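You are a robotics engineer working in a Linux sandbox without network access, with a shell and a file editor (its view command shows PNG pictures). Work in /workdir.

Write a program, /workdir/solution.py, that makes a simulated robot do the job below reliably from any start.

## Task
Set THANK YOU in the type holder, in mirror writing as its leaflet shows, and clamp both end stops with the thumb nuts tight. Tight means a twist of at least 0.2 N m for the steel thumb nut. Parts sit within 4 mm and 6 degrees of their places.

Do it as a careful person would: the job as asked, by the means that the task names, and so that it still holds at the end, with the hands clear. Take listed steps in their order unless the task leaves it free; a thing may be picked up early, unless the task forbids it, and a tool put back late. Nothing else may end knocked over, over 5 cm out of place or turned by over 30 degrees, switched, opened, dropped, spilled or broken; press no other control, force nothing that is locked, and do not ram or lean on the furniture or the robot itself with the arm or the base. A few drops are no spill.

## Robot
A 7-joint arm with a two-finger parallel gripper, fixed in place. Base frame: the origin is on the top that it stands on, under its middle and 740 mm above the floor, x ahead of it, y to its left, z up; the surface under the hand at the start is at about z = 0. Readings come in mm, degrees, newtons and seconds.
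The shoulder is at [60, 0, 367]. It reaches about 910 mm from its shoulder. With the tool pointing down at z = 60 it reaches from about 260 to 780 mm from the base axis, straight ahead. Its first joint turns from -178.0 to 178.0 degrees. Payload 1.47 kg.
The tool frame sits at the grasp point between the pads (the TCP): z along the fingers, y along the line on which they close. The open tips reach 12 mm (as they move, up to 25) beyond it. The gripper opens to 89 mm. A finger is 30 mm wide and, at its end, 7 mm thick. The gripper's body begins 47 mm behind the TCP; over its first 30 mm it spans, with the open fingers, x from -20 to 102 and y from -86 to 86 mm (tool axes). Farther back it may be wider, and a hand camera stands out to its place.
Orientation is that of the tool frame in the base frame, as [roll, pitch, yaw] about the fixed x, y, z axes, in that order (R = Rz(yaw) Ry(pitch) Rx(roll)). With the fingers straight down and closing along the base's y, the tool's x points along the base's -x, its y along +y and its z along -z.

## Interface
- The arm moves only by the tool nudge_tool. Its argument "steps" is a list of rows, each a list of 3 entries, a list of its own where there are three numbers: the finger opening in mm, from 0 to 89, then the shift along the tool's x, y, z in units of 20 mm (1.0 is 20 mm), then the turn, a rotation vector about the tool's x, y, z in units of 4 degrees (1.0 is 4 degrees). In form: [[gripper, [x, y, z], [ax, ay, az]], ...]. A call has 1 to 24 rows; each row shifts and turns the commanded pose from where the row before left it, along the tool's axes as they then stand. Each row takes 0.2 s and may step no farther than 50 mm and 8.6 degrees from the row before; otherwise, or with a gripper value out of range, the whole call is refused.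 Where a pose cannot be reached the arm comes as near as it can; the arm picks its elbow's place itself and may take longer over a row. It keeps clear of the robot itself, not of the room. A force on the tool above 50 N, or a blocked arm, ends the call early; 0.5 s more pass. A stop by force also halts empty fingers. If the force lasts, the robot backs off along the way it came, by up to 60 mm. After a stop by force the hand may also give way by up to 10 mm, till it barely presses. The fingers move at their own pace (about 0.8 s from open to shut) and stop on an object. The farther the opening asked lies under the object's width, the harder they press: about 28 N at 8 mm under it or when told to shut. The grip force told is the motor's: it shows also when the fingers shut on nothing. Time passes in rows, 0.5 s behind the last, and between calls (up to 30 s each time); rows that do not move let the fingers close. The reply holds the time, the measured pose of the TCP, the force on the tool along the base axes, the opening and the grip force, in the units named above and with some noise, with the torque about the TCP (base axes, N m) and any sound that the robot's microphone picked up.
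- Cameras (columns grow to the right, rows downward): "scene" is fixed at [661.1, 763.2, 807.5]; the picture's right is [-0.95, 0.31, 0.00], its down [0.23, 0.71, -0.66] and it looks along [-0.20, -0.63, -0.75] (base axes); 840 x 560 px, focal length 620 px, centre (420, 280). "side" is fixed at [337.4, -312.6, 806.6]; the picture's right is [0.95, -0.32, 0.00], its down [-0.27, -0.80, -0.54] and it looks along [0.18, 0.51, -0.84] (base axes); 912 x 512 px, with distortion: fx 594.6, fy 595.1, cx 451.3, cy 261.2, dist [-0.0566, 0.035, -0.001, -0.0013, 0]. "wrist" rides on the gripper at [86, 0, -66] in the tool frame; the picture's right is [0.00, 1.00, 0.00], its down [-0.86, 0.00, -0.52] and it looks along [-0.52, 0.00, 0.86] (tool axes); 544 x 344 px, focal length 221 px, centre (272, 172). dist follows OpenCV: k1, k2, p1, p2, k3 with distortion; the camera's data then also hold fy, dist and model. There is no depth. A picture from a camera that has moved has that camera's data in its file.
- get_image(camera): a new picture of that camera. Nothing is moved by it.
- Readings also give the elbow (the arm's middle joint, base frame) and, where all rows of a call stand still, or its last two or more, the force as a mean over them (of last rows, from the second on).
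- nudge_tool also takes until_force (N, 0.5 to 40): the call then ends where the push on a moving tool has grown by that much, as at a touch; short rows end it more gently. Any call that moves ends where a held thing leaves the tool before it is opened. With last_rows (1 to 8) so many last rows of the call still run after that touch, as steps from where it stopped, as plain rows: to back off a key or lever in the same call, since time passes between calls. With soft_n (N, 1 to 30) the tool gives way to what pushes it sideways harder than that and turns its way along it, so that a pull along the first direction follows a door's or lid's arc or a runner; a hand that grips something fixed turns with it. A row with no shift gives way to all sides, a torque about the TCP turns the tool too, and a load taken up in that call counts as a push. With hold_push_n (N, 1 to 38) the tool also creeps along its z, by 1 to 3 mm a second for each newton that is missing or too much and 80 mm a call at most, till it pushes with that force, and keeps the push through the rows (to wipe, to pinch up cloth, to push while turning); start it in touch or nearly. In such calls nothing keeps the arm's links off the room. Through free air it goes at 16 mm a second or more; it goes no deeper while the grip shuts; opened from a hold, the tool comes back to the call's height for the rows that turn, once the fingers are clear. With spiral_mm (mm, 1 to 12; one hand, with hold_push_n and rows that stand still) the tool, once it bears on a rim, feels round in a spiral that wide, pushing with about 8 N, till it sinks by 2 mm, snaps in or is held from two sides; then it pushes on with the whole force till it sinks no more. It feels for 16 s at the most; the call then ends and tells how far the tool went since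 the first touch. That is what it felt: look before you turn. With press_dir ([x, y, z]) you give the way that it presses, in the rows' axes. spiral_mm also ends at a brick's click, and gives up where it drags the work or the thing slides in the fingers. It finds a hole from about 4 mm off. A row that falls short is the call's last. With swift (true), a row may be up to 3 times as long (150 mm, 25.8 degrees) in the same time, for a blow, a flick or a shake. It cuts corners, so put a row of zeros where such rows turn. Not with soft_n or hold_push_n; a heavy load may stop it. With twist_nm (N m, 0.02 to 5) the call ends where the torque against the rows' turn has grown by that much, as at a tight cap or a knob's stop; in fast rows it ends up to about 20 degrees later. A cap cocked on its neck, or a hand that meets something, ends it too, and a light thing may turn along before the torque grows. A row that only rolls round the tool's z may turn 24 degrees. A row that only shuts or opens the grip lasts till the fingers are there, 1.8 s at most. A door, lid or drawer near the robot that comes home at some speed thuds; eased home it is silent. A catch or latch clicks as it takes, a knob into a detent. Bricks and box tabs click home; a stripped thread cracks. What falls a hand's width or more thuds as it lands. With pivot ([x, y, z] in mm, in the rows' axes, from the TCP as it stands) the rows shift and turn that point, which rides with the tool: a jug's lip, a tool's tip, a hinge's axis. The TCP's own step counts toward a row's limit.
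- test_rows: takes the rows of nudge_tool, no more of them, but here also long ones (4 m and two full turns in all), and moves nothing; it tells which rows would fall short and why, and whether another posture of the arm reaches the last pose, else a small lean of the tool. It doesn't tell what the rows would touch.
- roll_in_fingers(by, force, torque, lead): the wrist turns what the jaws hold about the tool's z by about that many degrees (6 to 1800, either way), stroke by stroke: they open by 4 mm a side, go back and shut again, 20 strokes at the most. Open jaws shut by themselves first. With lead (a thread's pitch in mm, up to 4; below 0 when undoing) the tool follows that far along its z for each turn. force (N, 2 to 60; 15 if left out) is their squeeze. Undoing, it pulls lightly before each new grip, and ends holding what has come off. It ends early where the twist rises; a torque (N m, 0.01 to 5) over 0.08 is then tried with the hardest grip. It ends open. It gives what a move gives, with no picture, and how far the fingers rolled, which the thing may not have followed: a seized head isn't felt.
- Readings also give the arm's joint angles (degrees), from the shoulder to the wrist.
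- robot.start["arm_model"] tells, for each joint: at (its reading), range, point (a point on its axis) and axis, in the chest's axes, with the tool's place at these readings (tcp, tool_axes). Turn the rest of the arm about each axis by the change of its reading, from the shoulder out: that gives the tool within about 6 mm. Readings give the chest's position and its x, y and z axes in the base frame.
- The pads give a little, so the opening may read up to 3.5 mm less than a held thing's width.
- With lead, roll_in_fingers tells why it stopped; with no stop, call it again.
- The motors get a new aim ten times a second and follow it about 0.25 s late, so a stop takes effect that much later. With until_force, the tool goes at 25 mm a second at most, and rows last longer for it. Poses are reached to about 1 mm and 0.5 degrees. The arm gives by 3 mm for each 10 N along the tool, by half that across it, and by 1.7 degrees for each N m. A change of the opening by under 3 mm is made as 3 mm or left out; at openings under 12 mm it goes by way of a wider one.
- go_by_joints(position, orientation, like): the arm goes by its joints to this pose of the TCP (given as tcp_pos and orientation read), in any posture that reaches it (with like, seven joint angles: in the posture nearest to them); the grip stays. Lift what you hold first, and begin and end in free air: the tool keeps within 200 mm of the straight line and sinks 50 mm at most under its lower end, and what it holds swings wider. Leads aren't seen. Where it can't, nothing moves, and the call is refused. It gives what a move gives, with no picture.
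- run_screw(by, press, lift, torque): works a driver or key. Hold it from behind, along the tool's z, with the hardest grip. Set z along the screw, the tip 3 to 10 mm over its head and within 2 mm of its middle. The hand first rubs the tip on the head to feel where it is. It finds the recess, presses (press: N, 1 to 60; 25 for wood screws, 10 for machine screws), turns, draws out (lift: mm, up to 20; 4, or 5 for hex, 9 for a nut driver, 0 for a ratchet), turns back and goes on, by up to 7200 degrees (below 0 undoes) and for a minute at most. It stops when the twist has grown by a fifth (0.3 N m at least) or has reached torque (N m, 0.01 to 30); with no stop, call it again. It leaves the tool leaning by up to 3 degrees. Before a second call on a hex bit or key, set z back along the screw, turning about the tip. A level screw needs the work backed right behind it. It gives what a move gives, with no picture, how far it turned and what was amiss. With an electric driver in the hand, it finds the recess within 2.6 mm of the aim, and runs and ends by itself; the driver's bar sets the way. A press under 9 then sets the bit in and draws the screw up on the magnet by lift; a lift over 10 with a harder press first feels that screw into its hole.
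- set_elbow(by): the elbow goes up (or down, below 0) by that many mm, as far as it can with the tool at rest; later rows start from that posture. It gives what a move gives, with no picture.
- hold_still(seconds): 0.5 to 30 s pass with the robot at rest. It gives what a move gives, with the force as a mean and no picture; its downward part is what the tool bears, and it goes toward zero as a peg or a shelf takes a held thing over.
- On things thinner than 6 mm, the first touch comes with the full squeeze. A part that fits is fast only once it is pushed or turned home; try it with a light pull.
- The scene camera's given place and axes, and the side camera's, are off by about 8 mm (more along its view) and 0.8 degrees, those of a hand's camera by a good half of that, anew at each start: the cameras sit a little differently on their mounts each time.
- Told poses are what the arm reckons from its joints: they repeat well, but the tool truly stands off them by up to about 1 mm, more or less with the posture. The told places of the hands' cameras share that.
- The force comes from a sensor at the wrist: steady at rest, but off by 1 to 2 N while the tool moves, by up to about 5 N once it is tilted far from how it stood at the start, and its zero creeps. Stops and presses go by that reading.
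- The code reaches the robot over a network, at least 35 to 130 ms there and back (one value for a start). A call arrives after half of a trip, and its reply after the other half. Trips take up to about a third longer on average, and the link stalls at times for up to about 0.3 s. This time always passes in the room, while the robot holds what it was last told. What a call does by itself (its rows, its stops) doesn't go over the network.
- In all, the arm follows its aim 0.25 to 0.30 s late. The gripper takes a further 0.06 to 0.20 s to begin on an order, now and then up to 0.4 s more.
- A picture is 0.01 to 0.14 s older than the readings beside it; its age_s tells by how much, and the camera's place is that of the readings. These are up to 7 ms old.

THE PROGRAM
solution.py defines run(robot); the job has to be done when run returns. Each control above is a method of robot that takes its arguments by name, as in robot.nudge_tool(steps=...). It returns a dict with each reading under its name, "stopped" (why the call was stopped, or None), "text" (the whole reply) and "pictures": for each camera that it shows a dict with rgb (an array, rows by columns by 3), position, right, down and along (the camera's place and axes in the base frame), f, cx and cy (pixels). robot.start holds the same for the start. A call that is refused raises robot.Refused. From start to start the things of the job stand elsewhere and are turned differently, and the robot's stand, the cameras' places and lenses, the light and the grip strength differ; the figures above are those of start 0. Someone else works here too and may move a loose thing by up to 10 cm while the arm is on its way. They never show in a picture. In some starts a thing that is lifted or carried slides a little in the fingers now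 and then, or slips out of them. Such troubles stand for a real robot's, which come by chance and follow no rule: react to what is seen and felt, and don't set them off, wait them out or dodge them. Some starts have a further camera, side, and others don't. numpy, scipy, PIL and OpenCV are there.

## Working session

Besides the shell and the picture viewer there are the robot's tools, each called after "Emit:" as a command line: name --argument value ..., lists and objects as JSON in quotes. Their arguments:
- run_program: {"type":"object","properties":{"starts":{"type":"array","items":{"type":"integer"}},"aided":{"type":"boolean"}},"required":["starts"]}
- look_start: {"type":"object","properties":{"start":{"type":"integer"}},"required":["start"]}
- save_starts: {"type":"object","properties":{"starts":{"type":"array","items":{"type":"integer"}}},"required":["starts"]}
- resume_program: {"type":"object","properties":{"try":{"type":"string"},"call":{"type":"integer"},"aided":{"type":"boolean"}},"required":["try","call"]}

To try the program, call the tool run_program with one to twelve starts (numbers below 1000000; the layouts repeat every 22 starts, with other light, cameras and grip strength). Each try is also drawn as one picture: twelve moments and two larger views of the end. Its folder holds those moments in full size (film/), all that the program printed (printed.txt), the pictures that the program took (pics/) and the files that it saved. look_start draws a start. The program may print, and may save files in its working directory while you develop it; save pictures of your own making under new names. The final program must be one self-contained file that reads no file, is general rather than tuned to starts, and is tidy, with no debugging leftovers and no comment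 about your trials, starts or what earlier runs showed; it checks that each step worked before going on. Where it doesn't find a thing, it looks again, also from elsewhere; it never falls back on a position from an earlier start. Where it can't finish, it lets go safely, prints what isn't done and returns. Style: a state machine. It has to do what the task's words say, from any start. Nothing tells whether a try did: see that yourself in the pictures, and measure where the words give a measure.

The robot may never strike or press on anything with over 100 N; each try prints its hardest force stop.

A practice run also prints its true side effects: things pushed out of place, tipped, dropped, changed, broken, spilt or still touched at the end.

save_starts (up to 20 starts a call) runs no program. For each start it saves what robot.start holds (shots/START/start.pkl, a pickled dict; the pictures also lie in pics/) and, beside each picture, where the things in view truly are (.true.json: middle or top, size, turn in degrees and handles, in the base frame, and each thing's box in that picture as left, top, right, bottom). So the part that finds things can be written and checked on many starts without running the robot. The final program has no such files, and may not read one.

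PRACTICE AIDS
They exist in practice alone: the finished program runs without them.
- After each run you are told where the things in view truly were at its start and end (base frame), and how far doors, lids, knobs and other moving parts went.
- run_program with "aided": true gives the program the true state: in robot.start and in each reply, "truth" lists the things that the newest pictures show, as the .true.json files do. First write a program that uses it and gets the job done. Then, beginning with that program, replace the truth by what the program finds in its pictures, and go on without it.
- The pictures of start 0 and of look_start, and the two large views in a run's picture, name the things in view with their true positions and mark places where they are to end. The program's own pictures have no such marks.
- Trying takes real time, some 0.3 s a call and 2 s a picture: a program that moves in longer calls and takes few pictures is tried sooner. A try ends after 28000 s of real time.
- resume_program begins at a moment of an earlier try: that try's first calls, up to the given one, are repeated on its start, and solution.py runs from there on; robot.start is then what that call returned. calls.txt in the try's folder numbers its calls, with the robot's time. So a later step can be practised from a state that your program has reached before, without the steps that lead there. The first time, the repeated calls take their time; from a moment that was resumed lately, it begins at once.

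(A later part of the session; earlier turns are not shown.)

View /workdir/dev/a.png

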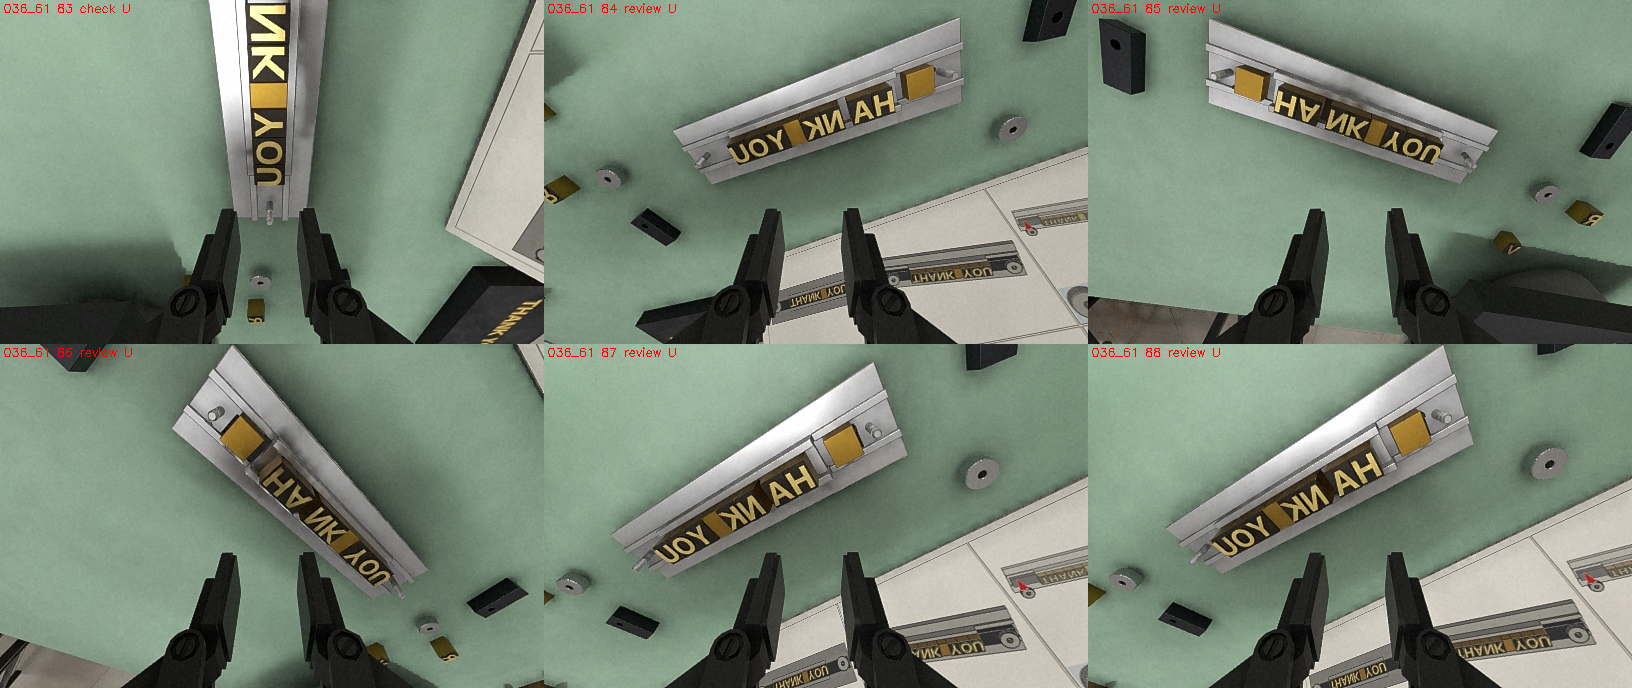

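```bash
cd /workdir; wc -l dev/src/*.py; cat dev/src/10_geometry.py dev/src/20_parts.py dev/src/30_arm.py
```

```text
   75 dev/src/10_geometry.py
   79 dev/src/20_parts.py
  132 dev/src/30_arm.py
  126 dev/src/40_view.py
  108 dev/src/45_holder.py
  179 dev/src/50_shapes.py
   56 dev/src/55_fallen.py
  178 dev/src/60_robot.py
  154 dev/src/65_room.py
  193 dev/src/70_plans.py
  521 dev/src/80_job.py
 1801 total
"""Sets THANK YOU in the type holder and clamps the end stops. Units: mm, degrees, N."""
import collections
import contextlib
import functools
import itertools

import cv2
import numpy as np
from scipy.ndimage import gaussian_filter1d
from scipy.optimize import least_squares
from scipy.spatial.transform import Rotation

# ---------------------------------------------------------------- poses

X, Y, Z = np.eye(3)
norm = np.linalg.norm


def shift(*xyz):
    pose = np.eye(4)
    pose[:3, 3] = np.hstack(xyz)
    return pose


def turn(axis, degrees):
    x, y, z = axis
    cross = np.array([[0, -z, y], [z, 0, -x], [-y, x, 0]])
    angle = np.radians(degrees)
    pose = np.eye(4)
    pose[:3, :3] += np.sin(angle) * cross + (1 - np.cos(angle)) * cross @ cross
    return pose


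def flat(x, y, yaw=0.0, z=0.0):
    return shift(x, y, z) @ turn(Z, yaw)


def inverse(pose):
    back = np.eye(4)
    back[:3, :3] = pose[:3, :3].T
    back[:3, 3] = -pose[:3, 3] @ pose[:3, :3]
    return back


def apply(pose, points):
    return np.asarray(points, float) @ pose[:3, :3].T + pose[:3, 3]


def yaw_of(pose):
    return np.degrees(np.arctan2(pose[1, 0], pose[0, 0]))


def wrap(degrees, period=360):
    return (degrees + period / 2) % period - period / 2


def gap(a, b):
    """Level distance between two poses."""
    return norm(a[:2, 3] - b[:2, 3])


def turn_between(a, b):
    """Rotation vector from pose a to pose b, in degrees about a's axes."""
    return Rotation.from_matrix(a[:3, :3].T @ b[:3, :3]).as_rotvec(degrees=True)


def hand_down(heading, tilt=0.0):
    """Fingers down, camera side towards `heading`, fingers swung to that side by `tilt`."""
    return turn(Z, heading) @ turn(X, 180) @ turn(Y, tilt)


def grid(xs, ys, zs):
    return np.array(list(itertools.product(xs, ys, zs)), float)


# ---------------------------------------------------------------- the things of the job

# A part's frame lies in its middle: x along the channel, y towards the top of the letter, z up.
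LETTER_WIDTHS = dict(T=16, H=16, A=18, N=16, K=18, Y=17, O=18, U=16, E=16, R=17, V=18)
SIZES = {name: (width, 21, 23) for name, width in LETTER_WIDTHS.items()}
SIZES.update(space=(14, 21, 19), stop=(52, 21, 15), nut=(26, 26, 13))
PARTS = tuple(SIZES)
STOP_HOLE, HOLE_RADIUS, RELIEF = 12, 3.6, 1.5

# Outlines of the raised letters as seen on the types, in tenths of a mm. E, R and V are not used.
GLYPHS = dict(
    T="-70,82 70,82 70,52 18,52 18,-82 -18,-82 -18,52 -70,52",
    H="-71,82 -34,82 -34,19 34,19 34,82 71,82 71,-82 34,-82 34,-13 -34,-13 -34,-82 -71,-82",
    A="-80,-82 -21,82 21,82 80,-82 43,-82 30,-42 -30,-42 -43,-82 | -21,-12 0,52 21,-12",
    N="-71,-82 -71,82 -36,82 -36,-42 28,82 71,82 71,-82 36,-82 36,40 -27,-82",
    K="76,82 39,82 39,12 -30,82 -70,82 -5,12 -78,-82 -36,-82 22,-10 39,-24 39,-82 76,-82",
    Y="-76,82 -38,82 0,16 38,82 76,82 19,-14 19,-82 -19,-82 -19,-14",
    O="0,83 30,78 55,64 74,38 81,0 74,-38 55,-64 30,-78 0,-83 -30,-78 -55,-64 -74,-38 -81,0 -74,38 -55,64 -30,78"
      " | 0,54 24,48 39,30 45,0 39,-30 24,-48 0,-54 -24,-48 -39,-30 -45,0 -39,30 -24,48",
    U="-71,82 -35,82 -35,-26 -25,-46 0,-54 25,-46 35,-26 35,82 71,82 71,-28 61,-57 38,-76 0,-83 -38,-76 -61,-57"
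      " -71,-28",
    E="-68,-82 -68,-52 31,-52 31,-14 -56,-14 -56,16 31,16 31,52 -63,52 -63,82 68,82 68,-82",
    R="75,82 -25,82 -54,70 -68,42 -66,15 -54,-2 -35,-13 -77,-82 -37,-82 0,-19 38,-19 38,-82 75,-82"
      " | 38,54 38,8 -14,9 -31,22 -31,40 -16,53",
    V="-79,82 -42,82 0,-49 42,82 79,82 18,-82 -18,-82")

# The holder's frame lies on the table under its middle, with x along the channel.
HOLDER_SIZE, HOLDER_BEVEL = (265, 68, 12), 0.45
CHANNEL_FLOOR, STUD_X = 20, 114.7
SIZES.update(base=HOLDER_SIZE, floor=(150.6, 22, 8), wall=(150.6, 5.8, 15), rail=(265, 4, 4), stud=(6, 6, 25))
HOLDER_PIECES = [("base", shift(0, 0, 6)), ("floor", shift(0, 0, 16))] + [
    (name, turn(Z, end) @ shift(middle)) for end in (0, 180)
    for name, middle in (("wall", (0, 13.9, 19.5)), ("rail", (0, 13, 14)), ("stud", (STUD_X, 0, 24.5)))]


def jobs():
    """(part, its place in the holder's frame), in the leaflet's order. The line runs right to left."""
    line = ["T", "H", "A", "N", "K", "space", "Y", "O", "U"]
    play = 0.2
    edge = (sum(SIZES[name][0] + play for name in line) - play) / 2
    for name in line:
        width, _, height = SIZES[name]
        yield name, shift(edge - width / 2, 0, CHANNEL_FLOOR + height / 2)
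        edge -= width + play
    for end in (0, 180):
        yield "stop", turn(Z, end) @ shift(STUD_X - STOP_HOLE, 0, HOLDER_SIZE[2] + SIZES["stop"][2] / 2)
    for end in (0, 180):
        yield "nut", turn(Z, end) @ shift(STUD_X, 0, HOLDER_SIZE[2] + SIZES["stop"][2] + SIZES["nut"][2] / 2)


@functools.lru_cache(maxsize=None)
def body(name, count=2):
    """Points throughout a part, so many along each side."""
    points = grid(*[np.linspace(-side / 2, side / 2, count) for side in SIZES[name]])
    if name == "nut":
        rim = [apply(turn(Z, angle), points[:count] * (1, 0, 1)) for angle in range(0, 360, 30)]
        points = np.vstack([points * (0.6, 0.6, 1), *rim])
    return points


def turns_to_right(name, pose):
    """How many quarter turns it takes to stand a part upright."""
    up = pose[2, 2] if name in GLYPHS else abs(pose[2, 2])
    return round(np.degrees(np.arccos(np.clip(up, -1, 1))) / 90)


class Thing:
    """A loose thing; its name is None until it has been seen from close by."""

    def __init__(self, name, pose):
        self.name, self.pose = name, pose
        self.looks = 0

    def standing(self):
        """True if it stands on the table the right way up."""
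        up = self.pose[2, 2] if self.name in GLYPHS else abs(self.pose[2, 2])
        return up > 0.999 and abs(self.pose[2, 3] - SIZES[self.name][2] / 2) < 1


# ---------------------------------------------------------------- arm and room

SHOULDER = np.array([60.0, 0.0])
JOINT_RESERVE = (5, 5, 5, 2.5, 5, 5, 10)
UNFOLDED = (-8, 0, 122, 0, 55)  # joints 2 to 6 of a posture that is far from all limits


def block(pose, size, margin):
    """An obstacle: a box about `pose`, grown by `margin`."""
    return inverse(pose), np.array(size, float) / 2, margin


PLATE = block(shift(-2.5, 40, 85), (275, 350, 30), 4)
POLE = block(shift(-100, 170, 550), (0, 0, 900), 42)
COLUMN = block(shift(60, 0, 230), (0, 0, 260), 72)
TABLE = block(shift(0, 0, -500), (4000, 4000, 1000), 1.5)
STAND = [PLATE, POLE, COLUMN, TABLE]
MAP_CELL, MAP_CELLS = 10, 240


def map_cells(points):
    return tuple(np.clip(np.rint(points[:, :2] / MAP_CELL).astype(int) + MAP_CELLS // 2, 0, MAP_CELLS - 1).T)


def clear_of(points, blocks, radius=0.0):
    """True if balls of `radius` about the points stay out of all blocks."""
    frames, halves, margins = (np.array(column) for column in zip(*blocks))
    middle = points.mean(0)
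    away = norm(np.maximum(abs(frames[:, :3, :3] @ middle + frames[:, :3, 3]) - halves, 0), axis=1)
    near = np.nonzero(away < norm(points - middle, axis=1).max() + margins + radius)[0]
    for i in near[np.argsort(away[near])]:
        outside = np.maximum(abs(apply(frames[i], points)) - halves[i], 0)
        if (outside ** 2).sum(1).min() < (margins[i] + radius) ** 2:
            return False
    return True


class Obstacles:
    """Blocks, and a map of the heights of whatever else stands about."""

    def __init__(self, blocks, heights):
        self.blocks, self.heights = blocks, heights

    def clear(self, points, radius=0.0, stand=STAND):
        heights = self.heights[map_cells(points)]
        return (not ((heights > 0) & (points[:, 2] - radius < heights)).any()
                and clear_of(points, stand + self.blocks, radius))

    def hand_clear(self, pose, opening, radius=0.0):
        return self.clear(apply(pose, hand_points(round(opening))), radius)

    def arm_clear(self, links):
        return self.clear(links, 48, [POLE, TABLE])


def finger_reach(opening):
    """How far the finger tips stand beyond the TCP."""
    return np.interp(opening, (0, 12, 24, 37, 55, 70, 89), (24.5, 25.5, 25.6, 24.6, 22.1, 18.9, 12.5))


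def hand_pieces(opening):
    """The hand as convex clouds of points in the tool frame; the first six are the fingers."""
    tip, pad, knuckle = finger_reach(opening), opening / 2, 58 + opening / 3
    across = np.linspace(-15, 15, 5)
    ends, roots, links = [], [], []
    for side in (np.array([1, 1, 1]), np.array([1, -1, 1])):
        ends.append(grid(across, (pad, pad + 7), np.linspace(tip, tip - 17, 3)) * side)
        roots.append(grid(across, (pad, pad + 14), np.linspace(tip - 19, tip - 40, 3)) * side)
        spine = [(pad + 16, tip - 33), (pad + 4, tip - 45), (pad / 2 + 31, -20), (pad / 3 + 46, -30),
                 (knuckle - 2, -40), (knuckle, -50), (knuckle, -70), (10, -60)]
        links.append(np.array([(x, y, z) for x in (-8, 8) for y, z in spine]) * side)
    body = np.vstack([grid((-half, 0, half), (-50, -25, 0, 25, 50), (z,))
                      for half, z in ((21, -47), (26, -70), (31, -100), (38, -140), (38, -200))])
    box = grid((-58, -33), (-17, 0, 17), (-85, -108, -130))
    camera = np.vstack([grid((72, 87, 103), (-16, 0, 16), (-61, -80, -100)), grid((55,), (0,), (-115,))])
    return ends + roots + links + [body, box, camera]


@functools.lru_cache(maxsize=None)
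def hand_points(opening):
    return np.vstack(hand_pieces(opening))


class Kinematics:
    def __init__(self, start):
        model, chest = start["arm_model"], np.array(start["chest position"])
        self.at = np.array(model["at"])
        self.low, self.high = np.array(model["range"]).T + np.outer((1, -1), JOINT_RESERVE)
        self.points = np.array(model["point"]) + chest
        self.axes = np.array(model["axis"]) / norm(model["axis"], axis=1, keepdims=True)
        self.tool = shift(np.array(model["tcp"]) + chest)
        self.tool[:3, :3] = np.array(model["tool_axes"]).T

    def forward(self, joints):
        """The tool's pose, and a point on and the direction of each joint's axis."""
        pose, points, axes = np.eye(4), [], []
        for point, axis, angle in zip(self.points, self.axes, joints - self.at):
            points.append(apply(pose, point))
            axes.append(pose[:3, :3] @ axis)
            step = turn(axis, angle)
            step[:3, 3] = point - step[:3, :3] @ point
            pose = pose @ step
        return pose @ self.tool, np.array(points), np.array(axes)

    def solve(self, goal, near=None):
        """Joint angles for a tool pose, with the elbow up; None if there are none."""
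        wrist = apply(goal, -250 * Z)
        if norm(wrist - self.points[1]) > 740:
            return None
        joints = near
        if near is None:
            bearing = np.degrees(np.arctan2(wrist[1], wrist[0] - SHOULDER[0]))
            joints = np.array([bearing, 20, 0, 115, 0, 45, wrap(bearing - yaw_of(goal))])
        freedom = np.array([1, 1, 0.3, 1, 1, 1, 1])
        for _ in range(40):
            pose, points, axes = self.forward(joints)
            twist = pose[:3, :3] @ np.radians(turn_between(pose, goal))
            error = np.r_[goal[:3, 3] - pose[:3, 3], 200 * twist]
            if norm(error) < 0.5:
                joints = np.r_[joints[:6], wrap(joints[6])]
                return joints if (joints > self.low).all() and (joints < self.high).all() else None
            jacobian = np.vstack([np.cross(axes, pose[:3, 3] - points).T, 200 * axes.T]) * freedom
            step = freedom * (jacobian.T @ np.linalg.solve(jacobian @ jacobian.T + 60 * np.eye(6), error))
            joints = joints + np.degrees(step) * min(1, 0.4 / abs(step).max())
        return None

    def links(self, joints):
        """Points along the forearm and the wrist."""
        pose, points, _ = self.forward(joints)
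        return np.vstack([np.linspace(points[3], points[5], 5), apply(pose, [-220 * Z, -280 * Z])])
```

```bash
cd /workdir; cat dev/src/40_view.py dev/src/45_holder.py
```

```text
# ---------------------------------------------------------------- pictures

TABLE_COLOUR = np.array([115.0, 140.0, 122.0])


def balanced(rgb):
    """The picture with its colours scaled so that the green table always looks the same."""
    rgb = rgb.astype(np.float32)
    pixels = cv2.blur(rgb, (5, 5))[::3, ::3].reshape(-1, 3)
    red, green, blue = pixels.T
    table = pixels[(red < 0.91 * green) & (blue < green) & (blue > 0.7 * green) & (green > 50)]
    if len(table) < 100:
        return rgb
    colour = np.median(table / table[:, 1:2], axis=0) * np.median(table[:, 1])
    return rgb * (TABLE_COLOUR / colour).astype(np.float32)


class View:
    """A picture, its camera, and what kind of surface each pixel shows."""

    def __init__(self, picture, mount=np.zeros(6), hand=None, opening=None):
        self.hand, self.opening = hand, opening
        left, _, right = np.linalg.svd(np.array([picture["right"], picture["down"], picture["along"]]).T)
        self.told = shift(picture["position"])
        self.told[:3, :3] = left @ right
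        self.focal, self.middle = picture["f"], np.array([picture["cx"], picture["cy"]]) - 0.5
        self.remount(mount)
        self.rgb = balanced(picture["rgb"])
        red, green, blue = cv2.GaussianBlur(self.rgb, (0, 0), 1.0).transpose(2, 0, 1)
        self.brass = (blue < 0.68 * red - 4) & (red > 0.85 * green)
        self.table = (red < 0.9 * green) & (blue < 0.97 * green) & (blue > 0.7 * green) & (green > 48)
        self.black = (green < 62) & ~self.brass & ~self.table
        self.grey = ~(self.brass | self.table | self.black) & (red > 0.93 * green)
        self.usable = np.ones(red.shape, bool)

    def remount(self, mount):
        """Corrects the told camera pose by a shift and a rotation vector in its own axes."""
        correction = shift(mount[:3])
        correction[:3, :3] = Rotation.from_rotvec(mount[3:], degrees=True).as_matrix()
        self.pose = self.told @ correction
        self.place = self.pose[:3, 3]

    def project(self, points):
        local = (np.asarray(points, float) - self.place) @ self.pose[:3, :3]
        return local[..., :2] / np.maximum(local[..., 2:], 1) * self.focal + self.middle

    def point_at(self, pixel, height):
        ray = self.pose[:3, :3] @ np.r_[(np.asarray(pixel) - self.middle) / self.focal, 1]
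        return self.place + ray * (height - self.place[2]) / min(ray[2], -0.01)

    def sample(self, layer, points):
        """A layer's values at world points; 0 outside the picture and behind the hand."""
        column, row = np.moveaxis(np.rint(self.project(points)).astype(int), -1, 0)
        inside = (column >= 0) & (column < layer.shape[1]) & (row >= 0) & (row < layer.shape[0])
        row, column = row * inside, column * inside
        return layer[row, column] * (inside & self.usable[row, column])

    def mask(self, points, grow=0):
        """The pixels within the outline of a convex cloud of points."""
        image = np.zeros(self.usable.shape, np.uint8)
        hull = cv2.convexHull(np.rint(self.project(points)).clip(-9000, 9000).astype(np.int32))
        cv2.fillConvexPoly(image, hull, 1)
        if grow:
            cv2.polylines(image, [hull], True, int(grow > 0), 2 * abs(grow))
        return image > 0

    def covered(self, solids, grow):
        """The pixels that show any of these (name, pose)."""
        pixels = np.zeros_like(self.usable)
        for name, pose in solids:
            pixels |= self.mask(apply(pose, body(name, 3)), grow)
        return pixels


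def best_poses(score, guesses, count, steps):
    """Refines the best few (x, y, yaw) guesses; gives the best pose and its score."""
    scores = np.concatenate([score(chunk) for chunk in np.array_split(guesses, len(guesses) // 4000 + 1)])
    found = guesses[np.argsort(-scores)[:count]]
    around = grid(*[(0, -1, 1)] * 3)
    for scale in (1, 1, 0.5, 0.5, 0.5, 0.25, 0.25, 0.25, 0.12, 0.12):
        tries = found[:, None] + around * steps * scale
        scores = score(tries.reshape(-1, 3)).reshape(len(found), -1)
        found = tries[np.arange(len(found)), scores.argmax(1)]
    return flat(*found[scores.max(1).argmax()]), scores.max()


def placed(guesses, points):
    """Model points in the world, for each (x, y, yaw) guess."""
    x, y, yaw = guesses.T[:, :, None]
    cos, sin = np.cos(np.radians(yaw)), np.sin(np.radians(yaw))
    a, b, c = points.T
    return np.stack(np.broadcast_arrays(x + cos * a - sin * b, y + sin * a + cos * b, c), -1)


def pale_shape_score(views, inside, outside):
    """Scores guesses of a pale thing: `inside` points pale and `outside` points on bare table."""
    def score(guesses):
        inner, outer = placed(guesses, inside), placed(guesses, outside)
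        pale = sum(v.sample(v.grey, inner).mean(1) - v.sample(v.table, inner).mean(1) for v in views)
        bare = sum(v.sample(v.table, outer).mean(1) for v in views)
        seen = sum(v.sample(v.usable, outer).mean(1) for v in views)
        return np.maximum(pale, 0) * bare ** 2 / np.maximum(seen, 1) ** 3
    return score


# The leaflet's frame lies in the middle of its lower edge, with x towards its back.
LEAFLET_SIZE = (297, 420)
LEAFLET_FACE = turn(Y, -63)


def find_leaflet(views, near=None):
    length, width = LEAFLET_SIZE
    sides = np.array([-1, 1]) * width / 2
    inside = apply(LEAFLET_FACE, grid((6, 20, 70, 150, length - 15), np.linspace(*sides * 0.96, 7), (0,)))
    outside = np.vstack([grid((-6, -20, -45), np.linspace(*sides * 1.15, 9), (0,)),
                         grid((3, 12), np.r_[sides * 1.08, sides * 1.2], (0,))])
    if near is None:
        guesses = grid(np.arange(-300, 900, 25), np.arange(-800, 800, 25), np.arange(-180, 180, 8))
        away = guesses[:, :2] - SHOULDER
        facing = abs(wrap(guesses[:, 2] - np.degrees(np.arctan2(away[:, 1], away[:, 0])))) < 80
        guesses = guesses[facing & (norm(away, axis=1) > 280) & (norm(away, axis=1) < 850)]
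    else:
        guesses = np.r_[near[:2, 3], yaw_of(near)] + grid((-20, 0, 20), (-20, 0, 20), (-3, 0, 3))
    return best_poses(pale_shape_score(views, inside, outside), guesses, 30, (12, 12, 4))


def find_holder(views, leaflet=None, near=None, reach=16):
    """The holder's pose to a few mm, and how well it matches (1 at best)."""
    length, width, top = HOLDER_SIZE
    inside = grid(np.linspace(-1, 1, 9) * (length / 2 - 6), np.array([-1, 0, 1]) * (width / 2 - 6), (top,))
    outside = np.vstack([grid(np.linspace(-1, 1, 7) * length / 2, (-width / 2 - 12, width / 2 + 12), (6,)),
                         grid((-length / 2 - 12, length / 2 + 12), np.linspace(-1, 1, 5) * width / 2, (6,))])
    if near is None:
        spots = grid(np.arange(-200, 850, 12), np.arange(-750, 750, 12), (top,))
        spots = spots[sum(view.sample(view.grey, spots) for view in views) > 0]
        back, aside, _ = apply(inverse(leaflet), spots).T
        spots = spots[(norm(spots[:, :2] - SHOULDER, axis=1) < 750) & (back < np.where(abs(aside) < 280, -10, 170))]
        guesses = np.vstack([spots * (1, 1, 0) + yaw * Z for yaw in range(0, 180, 9)])
    else:
        steps = np.arange(-reach, reach + 1, 8)
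        guesses = np.r_[near[:2, 3], yaw_of(near)] + grid(steps, steps, steps[::2] / 3)
    return best_poses(pale_shape_score(views, inside, outside), guesses, 12, (6, 6, 3))


def find_rim(view, pose, points, tangents, reach, layer, inner, plain):
    """Those points of a thing near which `layer` falls off `inner` pixels among `plain` ones; its pixels and normals."""
    pixels = view.project(apply(pose, points))
    tangents = view.project(apply(pose, points + tangents)) - pixels
    tangents /= norm(tangents, axis=1, keepdims=True) + 1e-9
    normals = tangents[:, ::-1] * (-1, 1)
    blur = 0.8 + reach / 6
    offsets = np.arange(-reach - 2 * blur, reach + 2 * blur, 0.5)
    taps = (pixels[:, None, None] + normals[:, None, None] * offsets[:, None, None]
            + tangents[:, None, None] * np.arange(-2, 3)[:, None]).astype(np.float32)

    def profile(image):
        maps = taps.reshape(len(points), -1, 2)
        return cv2.remap(image.astype(np.float32), maps, None, cv2.INTER_LINEAR).reshape(taps.shape[:3]).mean(2)

    fall = -gaussian_filter1d(profile(layer), 2 * blur, axis=1, order=1, mode="nearest") * 5 * blur
    peak = np.where(abs(offsets) <= reach, fall, -np.inf).argmax(1)
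    before, at, after = (fall[np.arange(len(points)), peak + i] for i in (-1, 0, 1))
    found = offsets[peak] + 0.25 * (before - after) / np.minimum(before - 2 * at + after, -1e-6)
    good = (at > 5) & (at >= before) & (at >= after) & (profile(plain).min(1) > 0.99) & (profile(inner)[:, 0] > 0.5)
    return points[good], (pixels + normals * found[:, None])[good], normals[good]


def holder_rim(view, holder, reach):
    """The rim of the holder's base."""
    length, width, top = HOLDER_SIZE
    beside_rails = np.r_[np.linspace(-31, -21, 6), np.linspace(21, 31, 6)]
    lengthwise = np.linspace(-1, 1, 53) * (length / 2 - 4)
    points, tangents = [], []
    for yaw, out, along in zip((0, 90, 180, 270), (length, width) * 2, (beside_rails, lengthwise) * 2):
        points.append(apply(turn(Z, yaw), grid((out / 2 - HOLDER_BEVEL,), along, (top,))))
        tangents.append(np.tile(apply(turn(Z, yaw), Y), (len(along), 1)))
    paleness = view.rgb[..., 0] - view.rgb[..., 1] * TABLE_COLOUR[0] / TABLE_COLOUR[1]
    return find_rim(view, holder, np.vstack(points), np.vstack(tangents), reach,
                    paleness, view.grey, view.usable & ~view.brass)


def finger_rim(view, reach):
    """The tips and the backs of the fingers, on the side that faces the camera."""
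    tip, pad = finger_reach(view.opening), view.opening / 2
    points = [(13.8, side * (pad + out), tip - back) for side in (-1, 1)
              for out, back in ((4, 0), (5.2, 0), (7.8, 5), (7.8, 13))]
    tangents = [tangent for side in (-1, 1) for tangent in (-Y, -Y, side * Z, side * Z)]
    return find_rim(view, view.hand, np.array(points), np.array(tangents), reach,
                    -view.rgb[..., 1], view.black, ~view.brass)


def rim_errors(view, pose, rim):
    points, pixels, normals = rim
    return ((view.project(apply(pose, points)) - pixels) * normals).sum(1)


def fit_holder(views, holder, reaches=(8, 3)):
    """Refines the holder's pose along what the pictures show of it; None if it isn't there."""
    def errors(values):
        pose = holder @ flat(*values[:3])
        return np.concatenate([rim_errors(view, pose, rim) + values[3] for view, rim in rims.items()]
                              + [values * (0.1, 0.1, 0.1, 2)])

    values = np.zeros(4)
    for reach in reaches:
        rims = {view: holder_rim(view, holder @ flat(*values[:3]), reach) for view in views}
        if any(sum((side * points[:, 1] > 0).sum() for points, _, _ in rims.values()) < 8 for side in (1, -1)):
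            return None
        values = least_squares(errors, values, loss="soft_l1", f_scale=0.4).x
    return holder @ flat(*values[:3]) if np.median(abs(errors(values))) < 0.8 and abs(values[3]) < 2 else None


def calibrate(views, overviews, holder):
    """The wrist camera's true mount and the holder's pose, from it and the fingers; also the error in pixels."""
    rims, fingers = {view: holder_rim(view, find_holder([view], near=holder)[0], 16) for view in views}, {}

    def errors(values):
        for view in views + overviews:
            view.remount(values[:6])
        pose = holder @ flat(*values[6:9])
        return np.concatenate([rim_errors(view, pose, rim) + values[9] for view, rim in rims.items()]
                              + [2 * rim_errors(view, view.hand, rim) for view, rim in fingers.items()]
                              + [values * (0.02, 0.02, 0.02, 0.3, 0.3, 0.3, 0, 0, 0, 1)])

    values = np.zeros(10)
    for reach, more in ((8, []), (5, []), (5, overviews), (3, overviews), (3, overviews), (3, overviews)):
        values = least_squares(errors, values, loss="soft_l1", f_scale=0.4).x
        errors(values)
        rims = {view: holder_rim(view, holder @ flat(*values[6:9]), reach) for view in views + more}
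        fingers = {view: finger_rim(view, reach + 2) for view in more and views + more}
    values = least_squares(errors, values, loss="soft_l1", f_scale=0.4).x
    fewest = min(len(rims[view][0]) for view in views)
    error = np.percentile(abs(errors(values)), 75) if fewest > 25 else np.inf
    return values[:6], holder @ flat(*values[6:9]), error
```

```bash
cd /workdir; cat dev/src/50_shapes.py dev/src/55_fallen.py dev/src/60_robot.py
```

```text
# ---------------------------------------------------------------- measuring parts

@functools.lru_cache(maxsize=None)
def glyph_image(name, blur):
    """The letter's face at 10 pixels a mm, with its middle at (150, 150)."""
    image = np.zeros((301, 301), np.float32)
    outlines = [[pair.split(",") for pair in outline.split()] for outline in GLYPHS[name].split("|")]
    cv2.fillPoly(image, [np.array(outline).astype(np.int32) + 150 for outline in outlines], 1)
    return cv2.GaussianBlur(image, (0, 0), blur)


def soft(depth):
    """How much of a pixel is covered that lies this many pixels inside an edge."""
    return 0.5 + 0.5 * np.tanh(depth / 0.9)


def grown(mask, pixels):
    return cv2.dilate(mask.astype(np.uint8), np.ones((2 * pixels + 1,) * 2)) > 0


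def spun(pose, degrees):
    """The pose turned about the vertical through it."""
    return shift(pose[:3, 3]) @ turn(Z, degrees) @ shift(-pose[:3, 3]) @ pose


class Patch:
    """Some pixels of a picture, to which a part is fitted: it is drawn in free colours among the known solids."""

    CHANNELS = np.array([[0.12, 1.0, 0.3], [0.12, -0.82, 0.3], [0.12, 0.0, -0.6]], np.float32)

    def __init__(self, view, mask, solids=()):
        self.view = view
        rows, columns = (index[::len(index) // 2500 + 1] for index in np.nonzero(mask & view.usable))
        self.pixels = np.c_[columns, rows].astype(float)
        colours = view.rgb @ self.CHANNELS
        self.colours = colours[rows, columns]
        rays = np.c_[(self.pixels - view.middle) / view.focal, np.ones(len(rows))] @ view.pose[:3, :3].T
        self.rays = rays / norm(rays, axis=1, keepdims=True)
        self.ramps = ((self.pixels - self.pixels.mean(0)) / 20).T
        self.floor = view.place - self.rays * view.place[2] / np.minimum(self.rays[:, 2:], -0.01)

        # What lies round the patch, shadows and all, is carried on into it.
        around = np.dstack([colours, np.ones(mask.shape, np.float32)]) * (~mask & view.usable)[..., None]
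        around = (cv2.GaussianBlur(around, (19, 19), 3) + 1e-3 * cv2.blur(around, (61, 61)))[rows, columns]
        backdrop = [np.ones(len(rows)), *(around[:, :3] / (around[:, 3:] + 1e-12) / 20).T, *self.ramps]
        drawn = [entry for entry in (self.draw(*solid) for solid in solids) if entry[0].sum() > 10]
        self.depth = np.full(len(rows), np.inf)
        for cover, layers, depth in drawn:
            shows = np.prod([1 - other * (nearer < depth) for other, _, nearer in drawn], axis=0)
            backdrop += [layer * shows for layer in layers if layer @ shows > 5]
            self.depth = np.where(cover > 0.5, np.minimum(self.depth, depth), self.depth)
        self.backdrop = np.array(backdrop)
        self.contrast = norm(self.unexplained(self.backdrop))

    def unexplained(self, design):
        colours = np.linalg.solve(design @ design.T + 0.01 * np.eye(len(design)), design @ self.colours)
        return (self.colours - design.T @ colours).ravel()

    def draw(self, name, pose):
        """The pixels' cover by a solid, by each of its faces (largest first) and marks, and its distance."""
        half = np.array(SIZES[name]) / 2
        eye, rays = apply(inverse(pose), self.view.place), self.rays @ pose[:3, :3] + 1e-9
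        scale = self.view.focal / norm(eye)
        depth = ((-np.sign(rays) * half - eye) / rays).max(1)
        near, far = (eye[:2] + rays[:, :2] * (side * half[2] - eye[2]) / rays[:, 2:]
                     for side in np.sign(eye[2]) * np.array([1, -1]))
        if name == "nut":
            part = np.clip((near * (near - far)).sum(1) / (((far - near) ** 2).sum(1) + 1e-9), 0, 1)
            whole = soft((half[0] - norm(near + (far - near) * part[:, None], axis=1)) * scale)
            faces = [soft((half[0] - 0.4 - norm(near, axis=1)) * scale) * (abs(eye[2]) > half[2])]
            faces.append(whole - faces[0])
        else:
            drop = RELIEF * Z / 2 * (name in GLYPHS)
            faces = [np.zeros(len(rays))] if (abs(eye) <= half).all() else []
            for axis in np.nonzero(abs(eye) > half)[0]:
                sights = FACE_CORNERS[axis, eye[axis] > 0] * (half - drop) - drop - eye
                inward = np.cross(sights[[1, 2, 3, 0]], sights)
                faces.append(soft(rays @ (inward.T * self.view.focal / norm(inward, axis=1))).prod(1))
        layers = sorted(faces, key=lambda cover: -cover.sum())
        if name in ("nut", "stop") and abs(eye[2]) > half[2]:
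            hole = (STOP_HOLE * (name == "stop"), 0)
            layers.append(soft((HOLE_RADIUS - norm(near - hole, axis=1)) * scale))
        if name in GLYPHS:
            places = np.clip(near[None] * 10 + 150, 0, 300).astype(np.float32)
            glyph = cv2.remap(glyph_image(name, round(7 / scale) + 1), places, None, cv2.INTER_LINEAR)[0]
            layers.append((faces[-1] - glyph) * (eye[2] > half[2]))
        return sum(faces), layers, depth

    def errors(self, name, pose):
        cover, layers, depth = self.draw(name, pose)
        shows = soft(self.depth + 3 - depth)
        behind = 1 - cover * shows
        outside = np.maximum(abs(apply(inverse(pose), self.floor)) - np.array(SIZES[name]) / 2, 0)
        away = norm(self.floor - pose[:3, 3], axis=1) - 14 if name == "nut" else norm(outside, axis=1)
        shadow = np.exp(-np.maximum(away, 0) / 4)
        design = [self.backdrop * behind, shadow * behind, np.array(layers) * shows, self.ramps * layers[0] * shows]
        # The ground round a raised letter is black, not brass.
        ground = np.maximum(layers[-1], 0) * shows * (name in GLYPHS)
        too_yellow = max(0, ground @ (self.colours[:, 2] - 22)) / np.sqrt(ground.sum() + 1)
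        return np.append(self.unexplained(np.vstack(design)), too_yellow)


FACE_CORNERS = {(axis, side > 0): np.roll([(side, a, b * side) for a, b in ((1, 1), (-1, 1), (-1, -1), (1, -1))], axis, 1)
                for axis in range(3) for side in (1, -1)}


def misfit(patches, name, pose):
    """What share of the patches' contrast a part leaves unexplained."""
    return norm([norm(patch.errors(name, pose)) for patch in patches]) / norm([patch.contrast for patch in patches])


def fit(patches, name, posed, freedoms, rounds=6):
    """The misfit and the pose of the best among posed(values), from values of zero on."""
    def errors_at(values):
        pose = posed(values)
        return np.concatenate([patch.errors(name, pose) for patch in patches])

    values = np.zeros(freedoms)
    errors = errors_at(values)
    for _ in range(rounds):
        slopes = np.array([errors_at(values + 0.1 * unit) - errors for unit in np.eye(freedoms)]) / 0.1
        step = -np.linalg.solve(slopes @ slopes.T + 60 * np.eye(freedoms), slopes @ errors)
        errors, values = min(((errors_at(tried), tried) for tried in (values + step, values + 2.5 * step)),
                             key=lambda entry: norm(entry[0]))
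        if norm(step) < 0.03:
            break
    return norm(errors) / norm([patch.contrast for patch in patches]), posed(values)


def settle(patches, name, pose):
    """Fits a part that may be shifted and turned on its support."""
    return fit(patches, name, lambda v: shift(v[0], v[1], 0) @ spun(pose, 2 * v[2] * (name != "nut")), 3)


def recognise(patch):
    """The (misfit, pose, name) of each reading of a patch as an upright part, best first."""
    view, middle = patch.view, patch.pixels.mean(0)
    readings = []
    for name, yaws in (("nut", (0,)), ("stop", range(0, 180, 12)), ("space", range(0, 180, 15))):
        height = SIZES[name][2]
        guesses = [flat(*view.point_at(middle, height * share)[:2], yaw, height / 2)
                   for share in (0.5, 0.75, 1) for yaw in yaws]
        readings.append((*settle([patch], name, min(guesses, key=lambda pose: misfit([patch], name, pose))), name))
        if name == "stop":
            readings.append((*settle([patch], name, spun(readings[-1][1], 180)), name))
    start = shift(view.point_at(middle, SIZES["O"][2] / 2))
    guesses = [(name, spun(start, yaw)) for name in GLYPHS for yaw in range(0, 360, 15)]
    for name, pose in sorted(guesses, key=lambda guess: misfit([patch], *guess))[:8]:
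        readings.append((*settle([patch], name, pose), name))
    return sorted(readings, key=lambda entry: entry[0])


def likeness(view, name, pose):
    """How well the picture shows the top of a part within 3 mm of this pose, 1 at best."""
    width, depth, height = SIZES[name]
    top = grid(np.linspace(-0.45, 0.45, 17) * width, np.linspace(-0.45, 0.45, 17) * depth, (height / 2,))
    if name == "stop":
        # Its inner half alone: the nut covers the rest.
        return view.sample(view.black, apply(pose, top * (0.35, 0.7, 1) - 14 * X)).mean()
    if name not in GLYPHS:
        return view.sample(view.grey if name == "nut" else view.brass, apply(pose, top * (0.7, 0.7, 1))).mean()
    face = glyph_image(name, 5)[tuple((top[:, 1::-1] * 10 + 150).astype(int).T)]
    seen = [view.sample(view.rgb[..., 0], apply(pose, top + offset))
            for offset in grid(np.arange(-3, 3.1, 0.5), np.arange(-2, 2.1, 0.5), (0,))]
    return max(np.corrcoef(face, values + 1e-3 * top[:, 0])[0, 1] for values in seen)


def blobs(view, pixels):
    """(mask, place on the table) of each lump among these pixels that is about as large as a part."""
    solid = (pixels & view.usable).astype(np.uint8)
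    for operation in (cv2.MORPH_CLOSE, cv2.MORPH_OPEN):
        solid = cv2.morphologyEx(solid, operation, np.ones((3, 3)))
    count, labels, stats, middles = cv2.connectedComponentsWithStats(solid)
    for label in range(1, count):
        spot = view.point_at(middles[label], 10)
        depth = (spot - view.place) @ view.pose[:3, 2]
        area = stats[label, cv2.CC_STAT_AREA] * (depth / view.focal) ** 2 * depth / norm(spot - view.place)
        if 100 < area < 3500 and stats[label, cv2.CC_STAT_AREA] > 25:
            yield labels == label, spot
def lying(name, pose):
    """The pose tipped onto the nearest face, on the table."""
    axis = 2 if name == "nut" else abs(pose[2, :3]).argmax()
    up = pose[:3, axis] * np.sign(pose[2, axis])
    level = shift(pose[:2, 3], SIZES[name][axis] / 2)
    level[:3, :3] = Rotation.align_vectors([Z], [up])[0].as_matrix() @ pose[:3, :3]
    return level


def tumbled(pose, values):
    """The pose shifted, and turned about its middle, by six values."""
    moved = shift(pose[:3, 3] + values[:3])
    moved[:3, :3] = Rotation.from_rotvec(4 * values[3:], degrees=True).as_matrix() @ pose[:3, :3]
    return moved


def turned_over(pose, rotations):
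    for rotation in rotations.as_matrix():
        other = pose.copy()
        other[:3, :3] = pose[:3, :3] @ rotation
        yield other


def locate(patches, name, spot):
    """The misfit and the pose of a part that lies near a point, any way up."""
    def best(poses, count):
        return sorted(poses, key=lambda pose: misfit(patches, name, pose))[:count]

    def refined(poses, rounds):
        found = [fit(patches, name, functools.partial(tumbled, pose), 6, rounds) for pose in poses]
        return sorted(found, key=lambda entry: entry[0])

    def guesses(point):
        level = [spun(pose, yaw) for pose in turned_over(shift(point), quarter_turns) for yaw in range(0, 90, 15)]
        return best(level, 5) + best(turned_over(shift(point), Rotation.random(200, random_state=1)), 3)

    quarter_turns = Rotation.create_group("O")
    found = refined(guesses(spot), 5)
    found = refined([found[0][1], *guesses(found[0][1][:3, 3])], 5)
    found = refined(turned_over(found[0][1], quarter_turns), 2)
    score, pose = refined([pose for _, pose in found[:4]], 8)[0]
    level_score, level = settle(patches, name, lying(name, pose))
    if level_score < 1.12 * score or norm(turn_between(pose, level)) < 10 and abs(pose - level)[2, 3] < 4:
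        score, pose = level_score, level
    return score, pose @ turn(X, 180 * (name not in GLYPHS and pose[2, 2] < 0))


def has_slid(before, pixels, after):
    """True if the edges within these pixels have moved between two pictures from the hand."""
    first, second = (np.sqrt(norm(cv2.Sobel(cv2.GaussianBlur(np.sqrt(view.rgb), (0, 0), 0.8), cv2.CV_32F, 0, 1), axis=2))
                     for view in (before, after))
    rows, columns = np.nonzero(pixels & before.usable)
    match = {by: np.corrcoef(first[rows, columns], second[rows + by, columns])[0, 1] for by in range(-15, 16)}
    moved = max(match, key=match.get)
    dbg('  slide', moved, match[moved])  #D
    return abs(moved) > 1 or match[moved] < 0.5
# ---------------------------------------------------------------- moving

class Stuck(Exception):
    """The job cannot go on."""


class Slipped(Exception):
    """What the fingers held is gone."""


class Arm:
    """The robot's controls, and the search for clear ways."""

    CAMERA = np.array([86.0, 0.0, -66.0])

    def __init__(self, robot):
        self.robot = robot
        self.kinematics = Kinematics(robot.start)
        self.mount = np.zeros(6)
        self.load = None
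        self.read(robot.start)
        self.opening = min(self.width, 89)
        self.aim = self.pose

    def read(self, reply):
        self.pose = shift(reply["tcp_pos"])
        self.pose[:3, :3] = Rotation.from_euler("xyz", reply["orientation"], degrees=True).as_matrix()
        self.joints = np.array(reply["joint angles"])
        self.width = reply["gripper_width"]
        self.twist = reply["ft_torque"][2]
        self.force = np.array(reply["wrist_force"])  #D
        self.stopped = reply["stopped"]
        if self.stopped:
            self.aim = self.pose
        if self.load is not None and (self.width < 8 or "left the tool" in (self.stopped or "")):
            self.load, self.aim = None, self.pose
            raise Slipped

    def rows(self, rows, **options):
        self.read(self.robot.nudge_tool(steps=rows, **options))

    def grip(self, opening):
        self.opening = opening
        self.rows([[opening, [0, 0, 0], [0, 0, 0]]])

    def slide(self, goal, step=20.0, **options):
        """A straight move from the commanded pose; False if it was stopped."""
        way, twist = goal[:3, 3] - self.aim[:3, 3], turn_between(self.aim, goal)
        count = int(max(1, np.ceil(norm(way) / step), np.ceil(norm(twist) / 6)))
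        rows = []
        for i in range(count):
            axes = self.aim[:3, :3] @ Rotation.from_rotvec(twist * i / count, degrees=True).as_matrix()
            rows.append([self.opening, (way @ axes / count / 20).tolist(), (twist / count / 4).tolist()])
        for first in range(0, count, 24):
            self.rows(rows[first:first + 24], **options)
            if self.stopped:
                return False
        self.aim = goal
        return True

    def roll(self, degrees, step=24, sink=0.0, **options):
        """Turns the hand about its own axis, sinking so many mm a row; False if it was stopped."""
        count = int(np.ceil(abs(degrees) / step))
        if count:
            self.rows([[self.opening, [0, 0, sink / 20], [0, 0, degrees / count / 4]]] * count, **options)
            self.aim = self.pose
        return not (count and self.stopped)

    def feel_in(self):
        """Lets what bears on a rim feel its way round until it sinks in."""
        self.rows([[self.opening, [0, 0, 0], [0, 0, 0]]] * 4, hold_push_n=6, spiral_mm=3)
        self.aim = self.pose

    def look(self):
        view = View(self.robot.get_image(camera="wrist")["pictures"]["wrist"], self.mount, self.pose, self.width)
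        for piece in hand_pieces(self.width)[:6]:
            view.usable &= ~view.mask(apply(self.pose, piece), 5 if self.mount.any() else 18)
        return view

    def posture(self, poses, obstacles, opening):
        """Joint angles for the first of these poses, if all of them can be reached and are clear."""
        if not all(obstacles.hand_clear(pose, opening) for pose in poses):
            return None
        found = [None]
        for pose in poses:
            joints = self.kinematics.solve(pose, found[-1])
            if joints is None or not obstacles.arm_clear(self.kinematics.links(joints)):
                return None
            found.append(joints)
        return found[1] if np.ptp(found[1:], axis=0).max() < 45 else None

    def reachable(self, poses, obstacles):
        """(pose, joints) for those of these poses that can be reached and are clear."""
        postures = ((pose, self.posture([pose], obstacles, self.width)) for pose in poses)
        return (entry for entry in postures if entry[1] is not None)

    def effort(self, joints):
        """How long the way to this posture is."""
        return norm((joints - self.joints) * (1.5, 1.5, 1, 1, 0.7, 0.7, 0.45))

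    def leg(self, start, end, obstacles):
        """Stops along a straight way in joint space, or None if that way isn't clear."""
        count = int(norm((end - start) * (3, 3, 3, 2, 1, 1, 0.7)) / 9) + 2
        track = []
        for i, joints in enumerate(np.linspace(start, end, count + 1)[1:-1]):
            pose = self.kinematics.forward(joints)[0]
            slack = min(8, i, count - 2 - i)
            if not (obstacles.hand_clear(pose, self.width, slack) and obstacles.arm_clear(self.kinematics.links(joints))
                    and (self.load is None or obstacles.clear(apply(pose, self.load), slack))):
                return None
            track.append(pose[:3, 3])
        ends = [self.kinematics.forward(joints)[0][:3, 3] for joints in (start, end)]
        middle = track[len(track) // 2]
        if norm(middle - np.mean(ends, axis=0)) < 130 and middle[2] > min(ends[0][2], ends[1][2]) - 30:
            return [end]
        half = (start + end) / 2
        first, second = self.leg(start, half, obstacles), self.leg(half, end, obstacles)
        return first and second and first + second

    def raised(self, joints, height, obstacles):
        """A posture about above the given one that a clear leg leads to."""
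        pose = self.kinematics.forward(joints)[0]
        if pose[2, 3] >= height:
            return joints
        outward = np.r_[pose[:2, 3] - SHOULDER, 0] / norm(pose[:2, 3] - SHOULDER)
        for out in (0, -40, 40, -90, 90, -160):
            above = self.kinematics.solve(shift(out * outward + (height - pose[2, 3]) * Z) @ pose, joints)
            if above is not None and abs(above[6] - joints[6]) < 90 and self.leg(joints, above, obstacles):
                return above
        return None

    def route(self, joints, height, unfolded, obstacles):
        """Stops along a clear way at this height at least, if need be by way of an unfolded arm."""
        vias = [self.raised(self.joints, height, obstacles), self.raised(joints, height, obstacles)]
        if vias[0] is None or vias[1] is None:
            return None
        if unfolded:
            vias[1:1] = [np.r_[via[0], UNFOLDED, via[6]] for via in vias]
        stops = [self.joints, *vias, joints]
        legs = [self.leg(a, b, obstacles) for a, b in zip(stops, stops[1:]) if a is not b]
        return sum(legs, []) if all(legs) else None

    def go_by_joints(self, pose, joints):
        angles = Rotation.from_matrix(pose[:3, :3]).as_euler("xyz", degrees=True)
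        self.read(self.robot.go_by_joints(position=pose[:3, 3].tolist(), orientation=angles.tolist(),
                                          like=joints.tolist()))
        self.aim = self.pose.copy()
        if not self.stopped:
            self.aim[:3, 3] = pose[:3, 3]
        return not self.stopped

    def travel(self, goal, joints, obstacles):
        """Goes to a pose in the given posture by the lowest clear way; False if it didn't get there."""
        for unfolded in (False, True):
            routes = (self.route(joints, height, unfolded, obstacles) for height in (0, 115, 150, 220, 320)[unfolded:])
            stops = next(filter(None, routes), None)
            if stops:
                poses = [self.kinematics.forward(stop)[0] for stop in stops[:-1]] + [goal]
                with contextlib.suppress(self.robot.Refused):
                    return all(map(self.go_by_joints, poses, stops))
        return False

    def viewpoints(self, target, distance, slant, obstacles, headings):
        """Clear poses that show a point in the upper middle of the picture, about `slant` off plumb; best first."""
        found = []
        for heading, tilt in itertools.product(headings, (0, 18, -12, -24, 35, 55)):
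            axes = hand_down(heading, tilt)
            ray = apply(axes @ turn(Y, -18), Z)
            camera = target - distance * ray
            if not clear_of(np.linspace(camera, target, 25), [PLATE], 16):
                continue
            pose = shift(camera - apply(axes, self.CAMERA)) @ axes
            joints = self.posture([pose], obstacles, self.width) if obstacles.hand_clear(pose, self.width, 8) else None
            if joints is not None:
                found.append((self.effort(joints) + 4 * abs(18 - tilt - slant), pose, joints))
        return [entry[1:] for entry in sorted(found, key=lambda entry: entry[0])]
```

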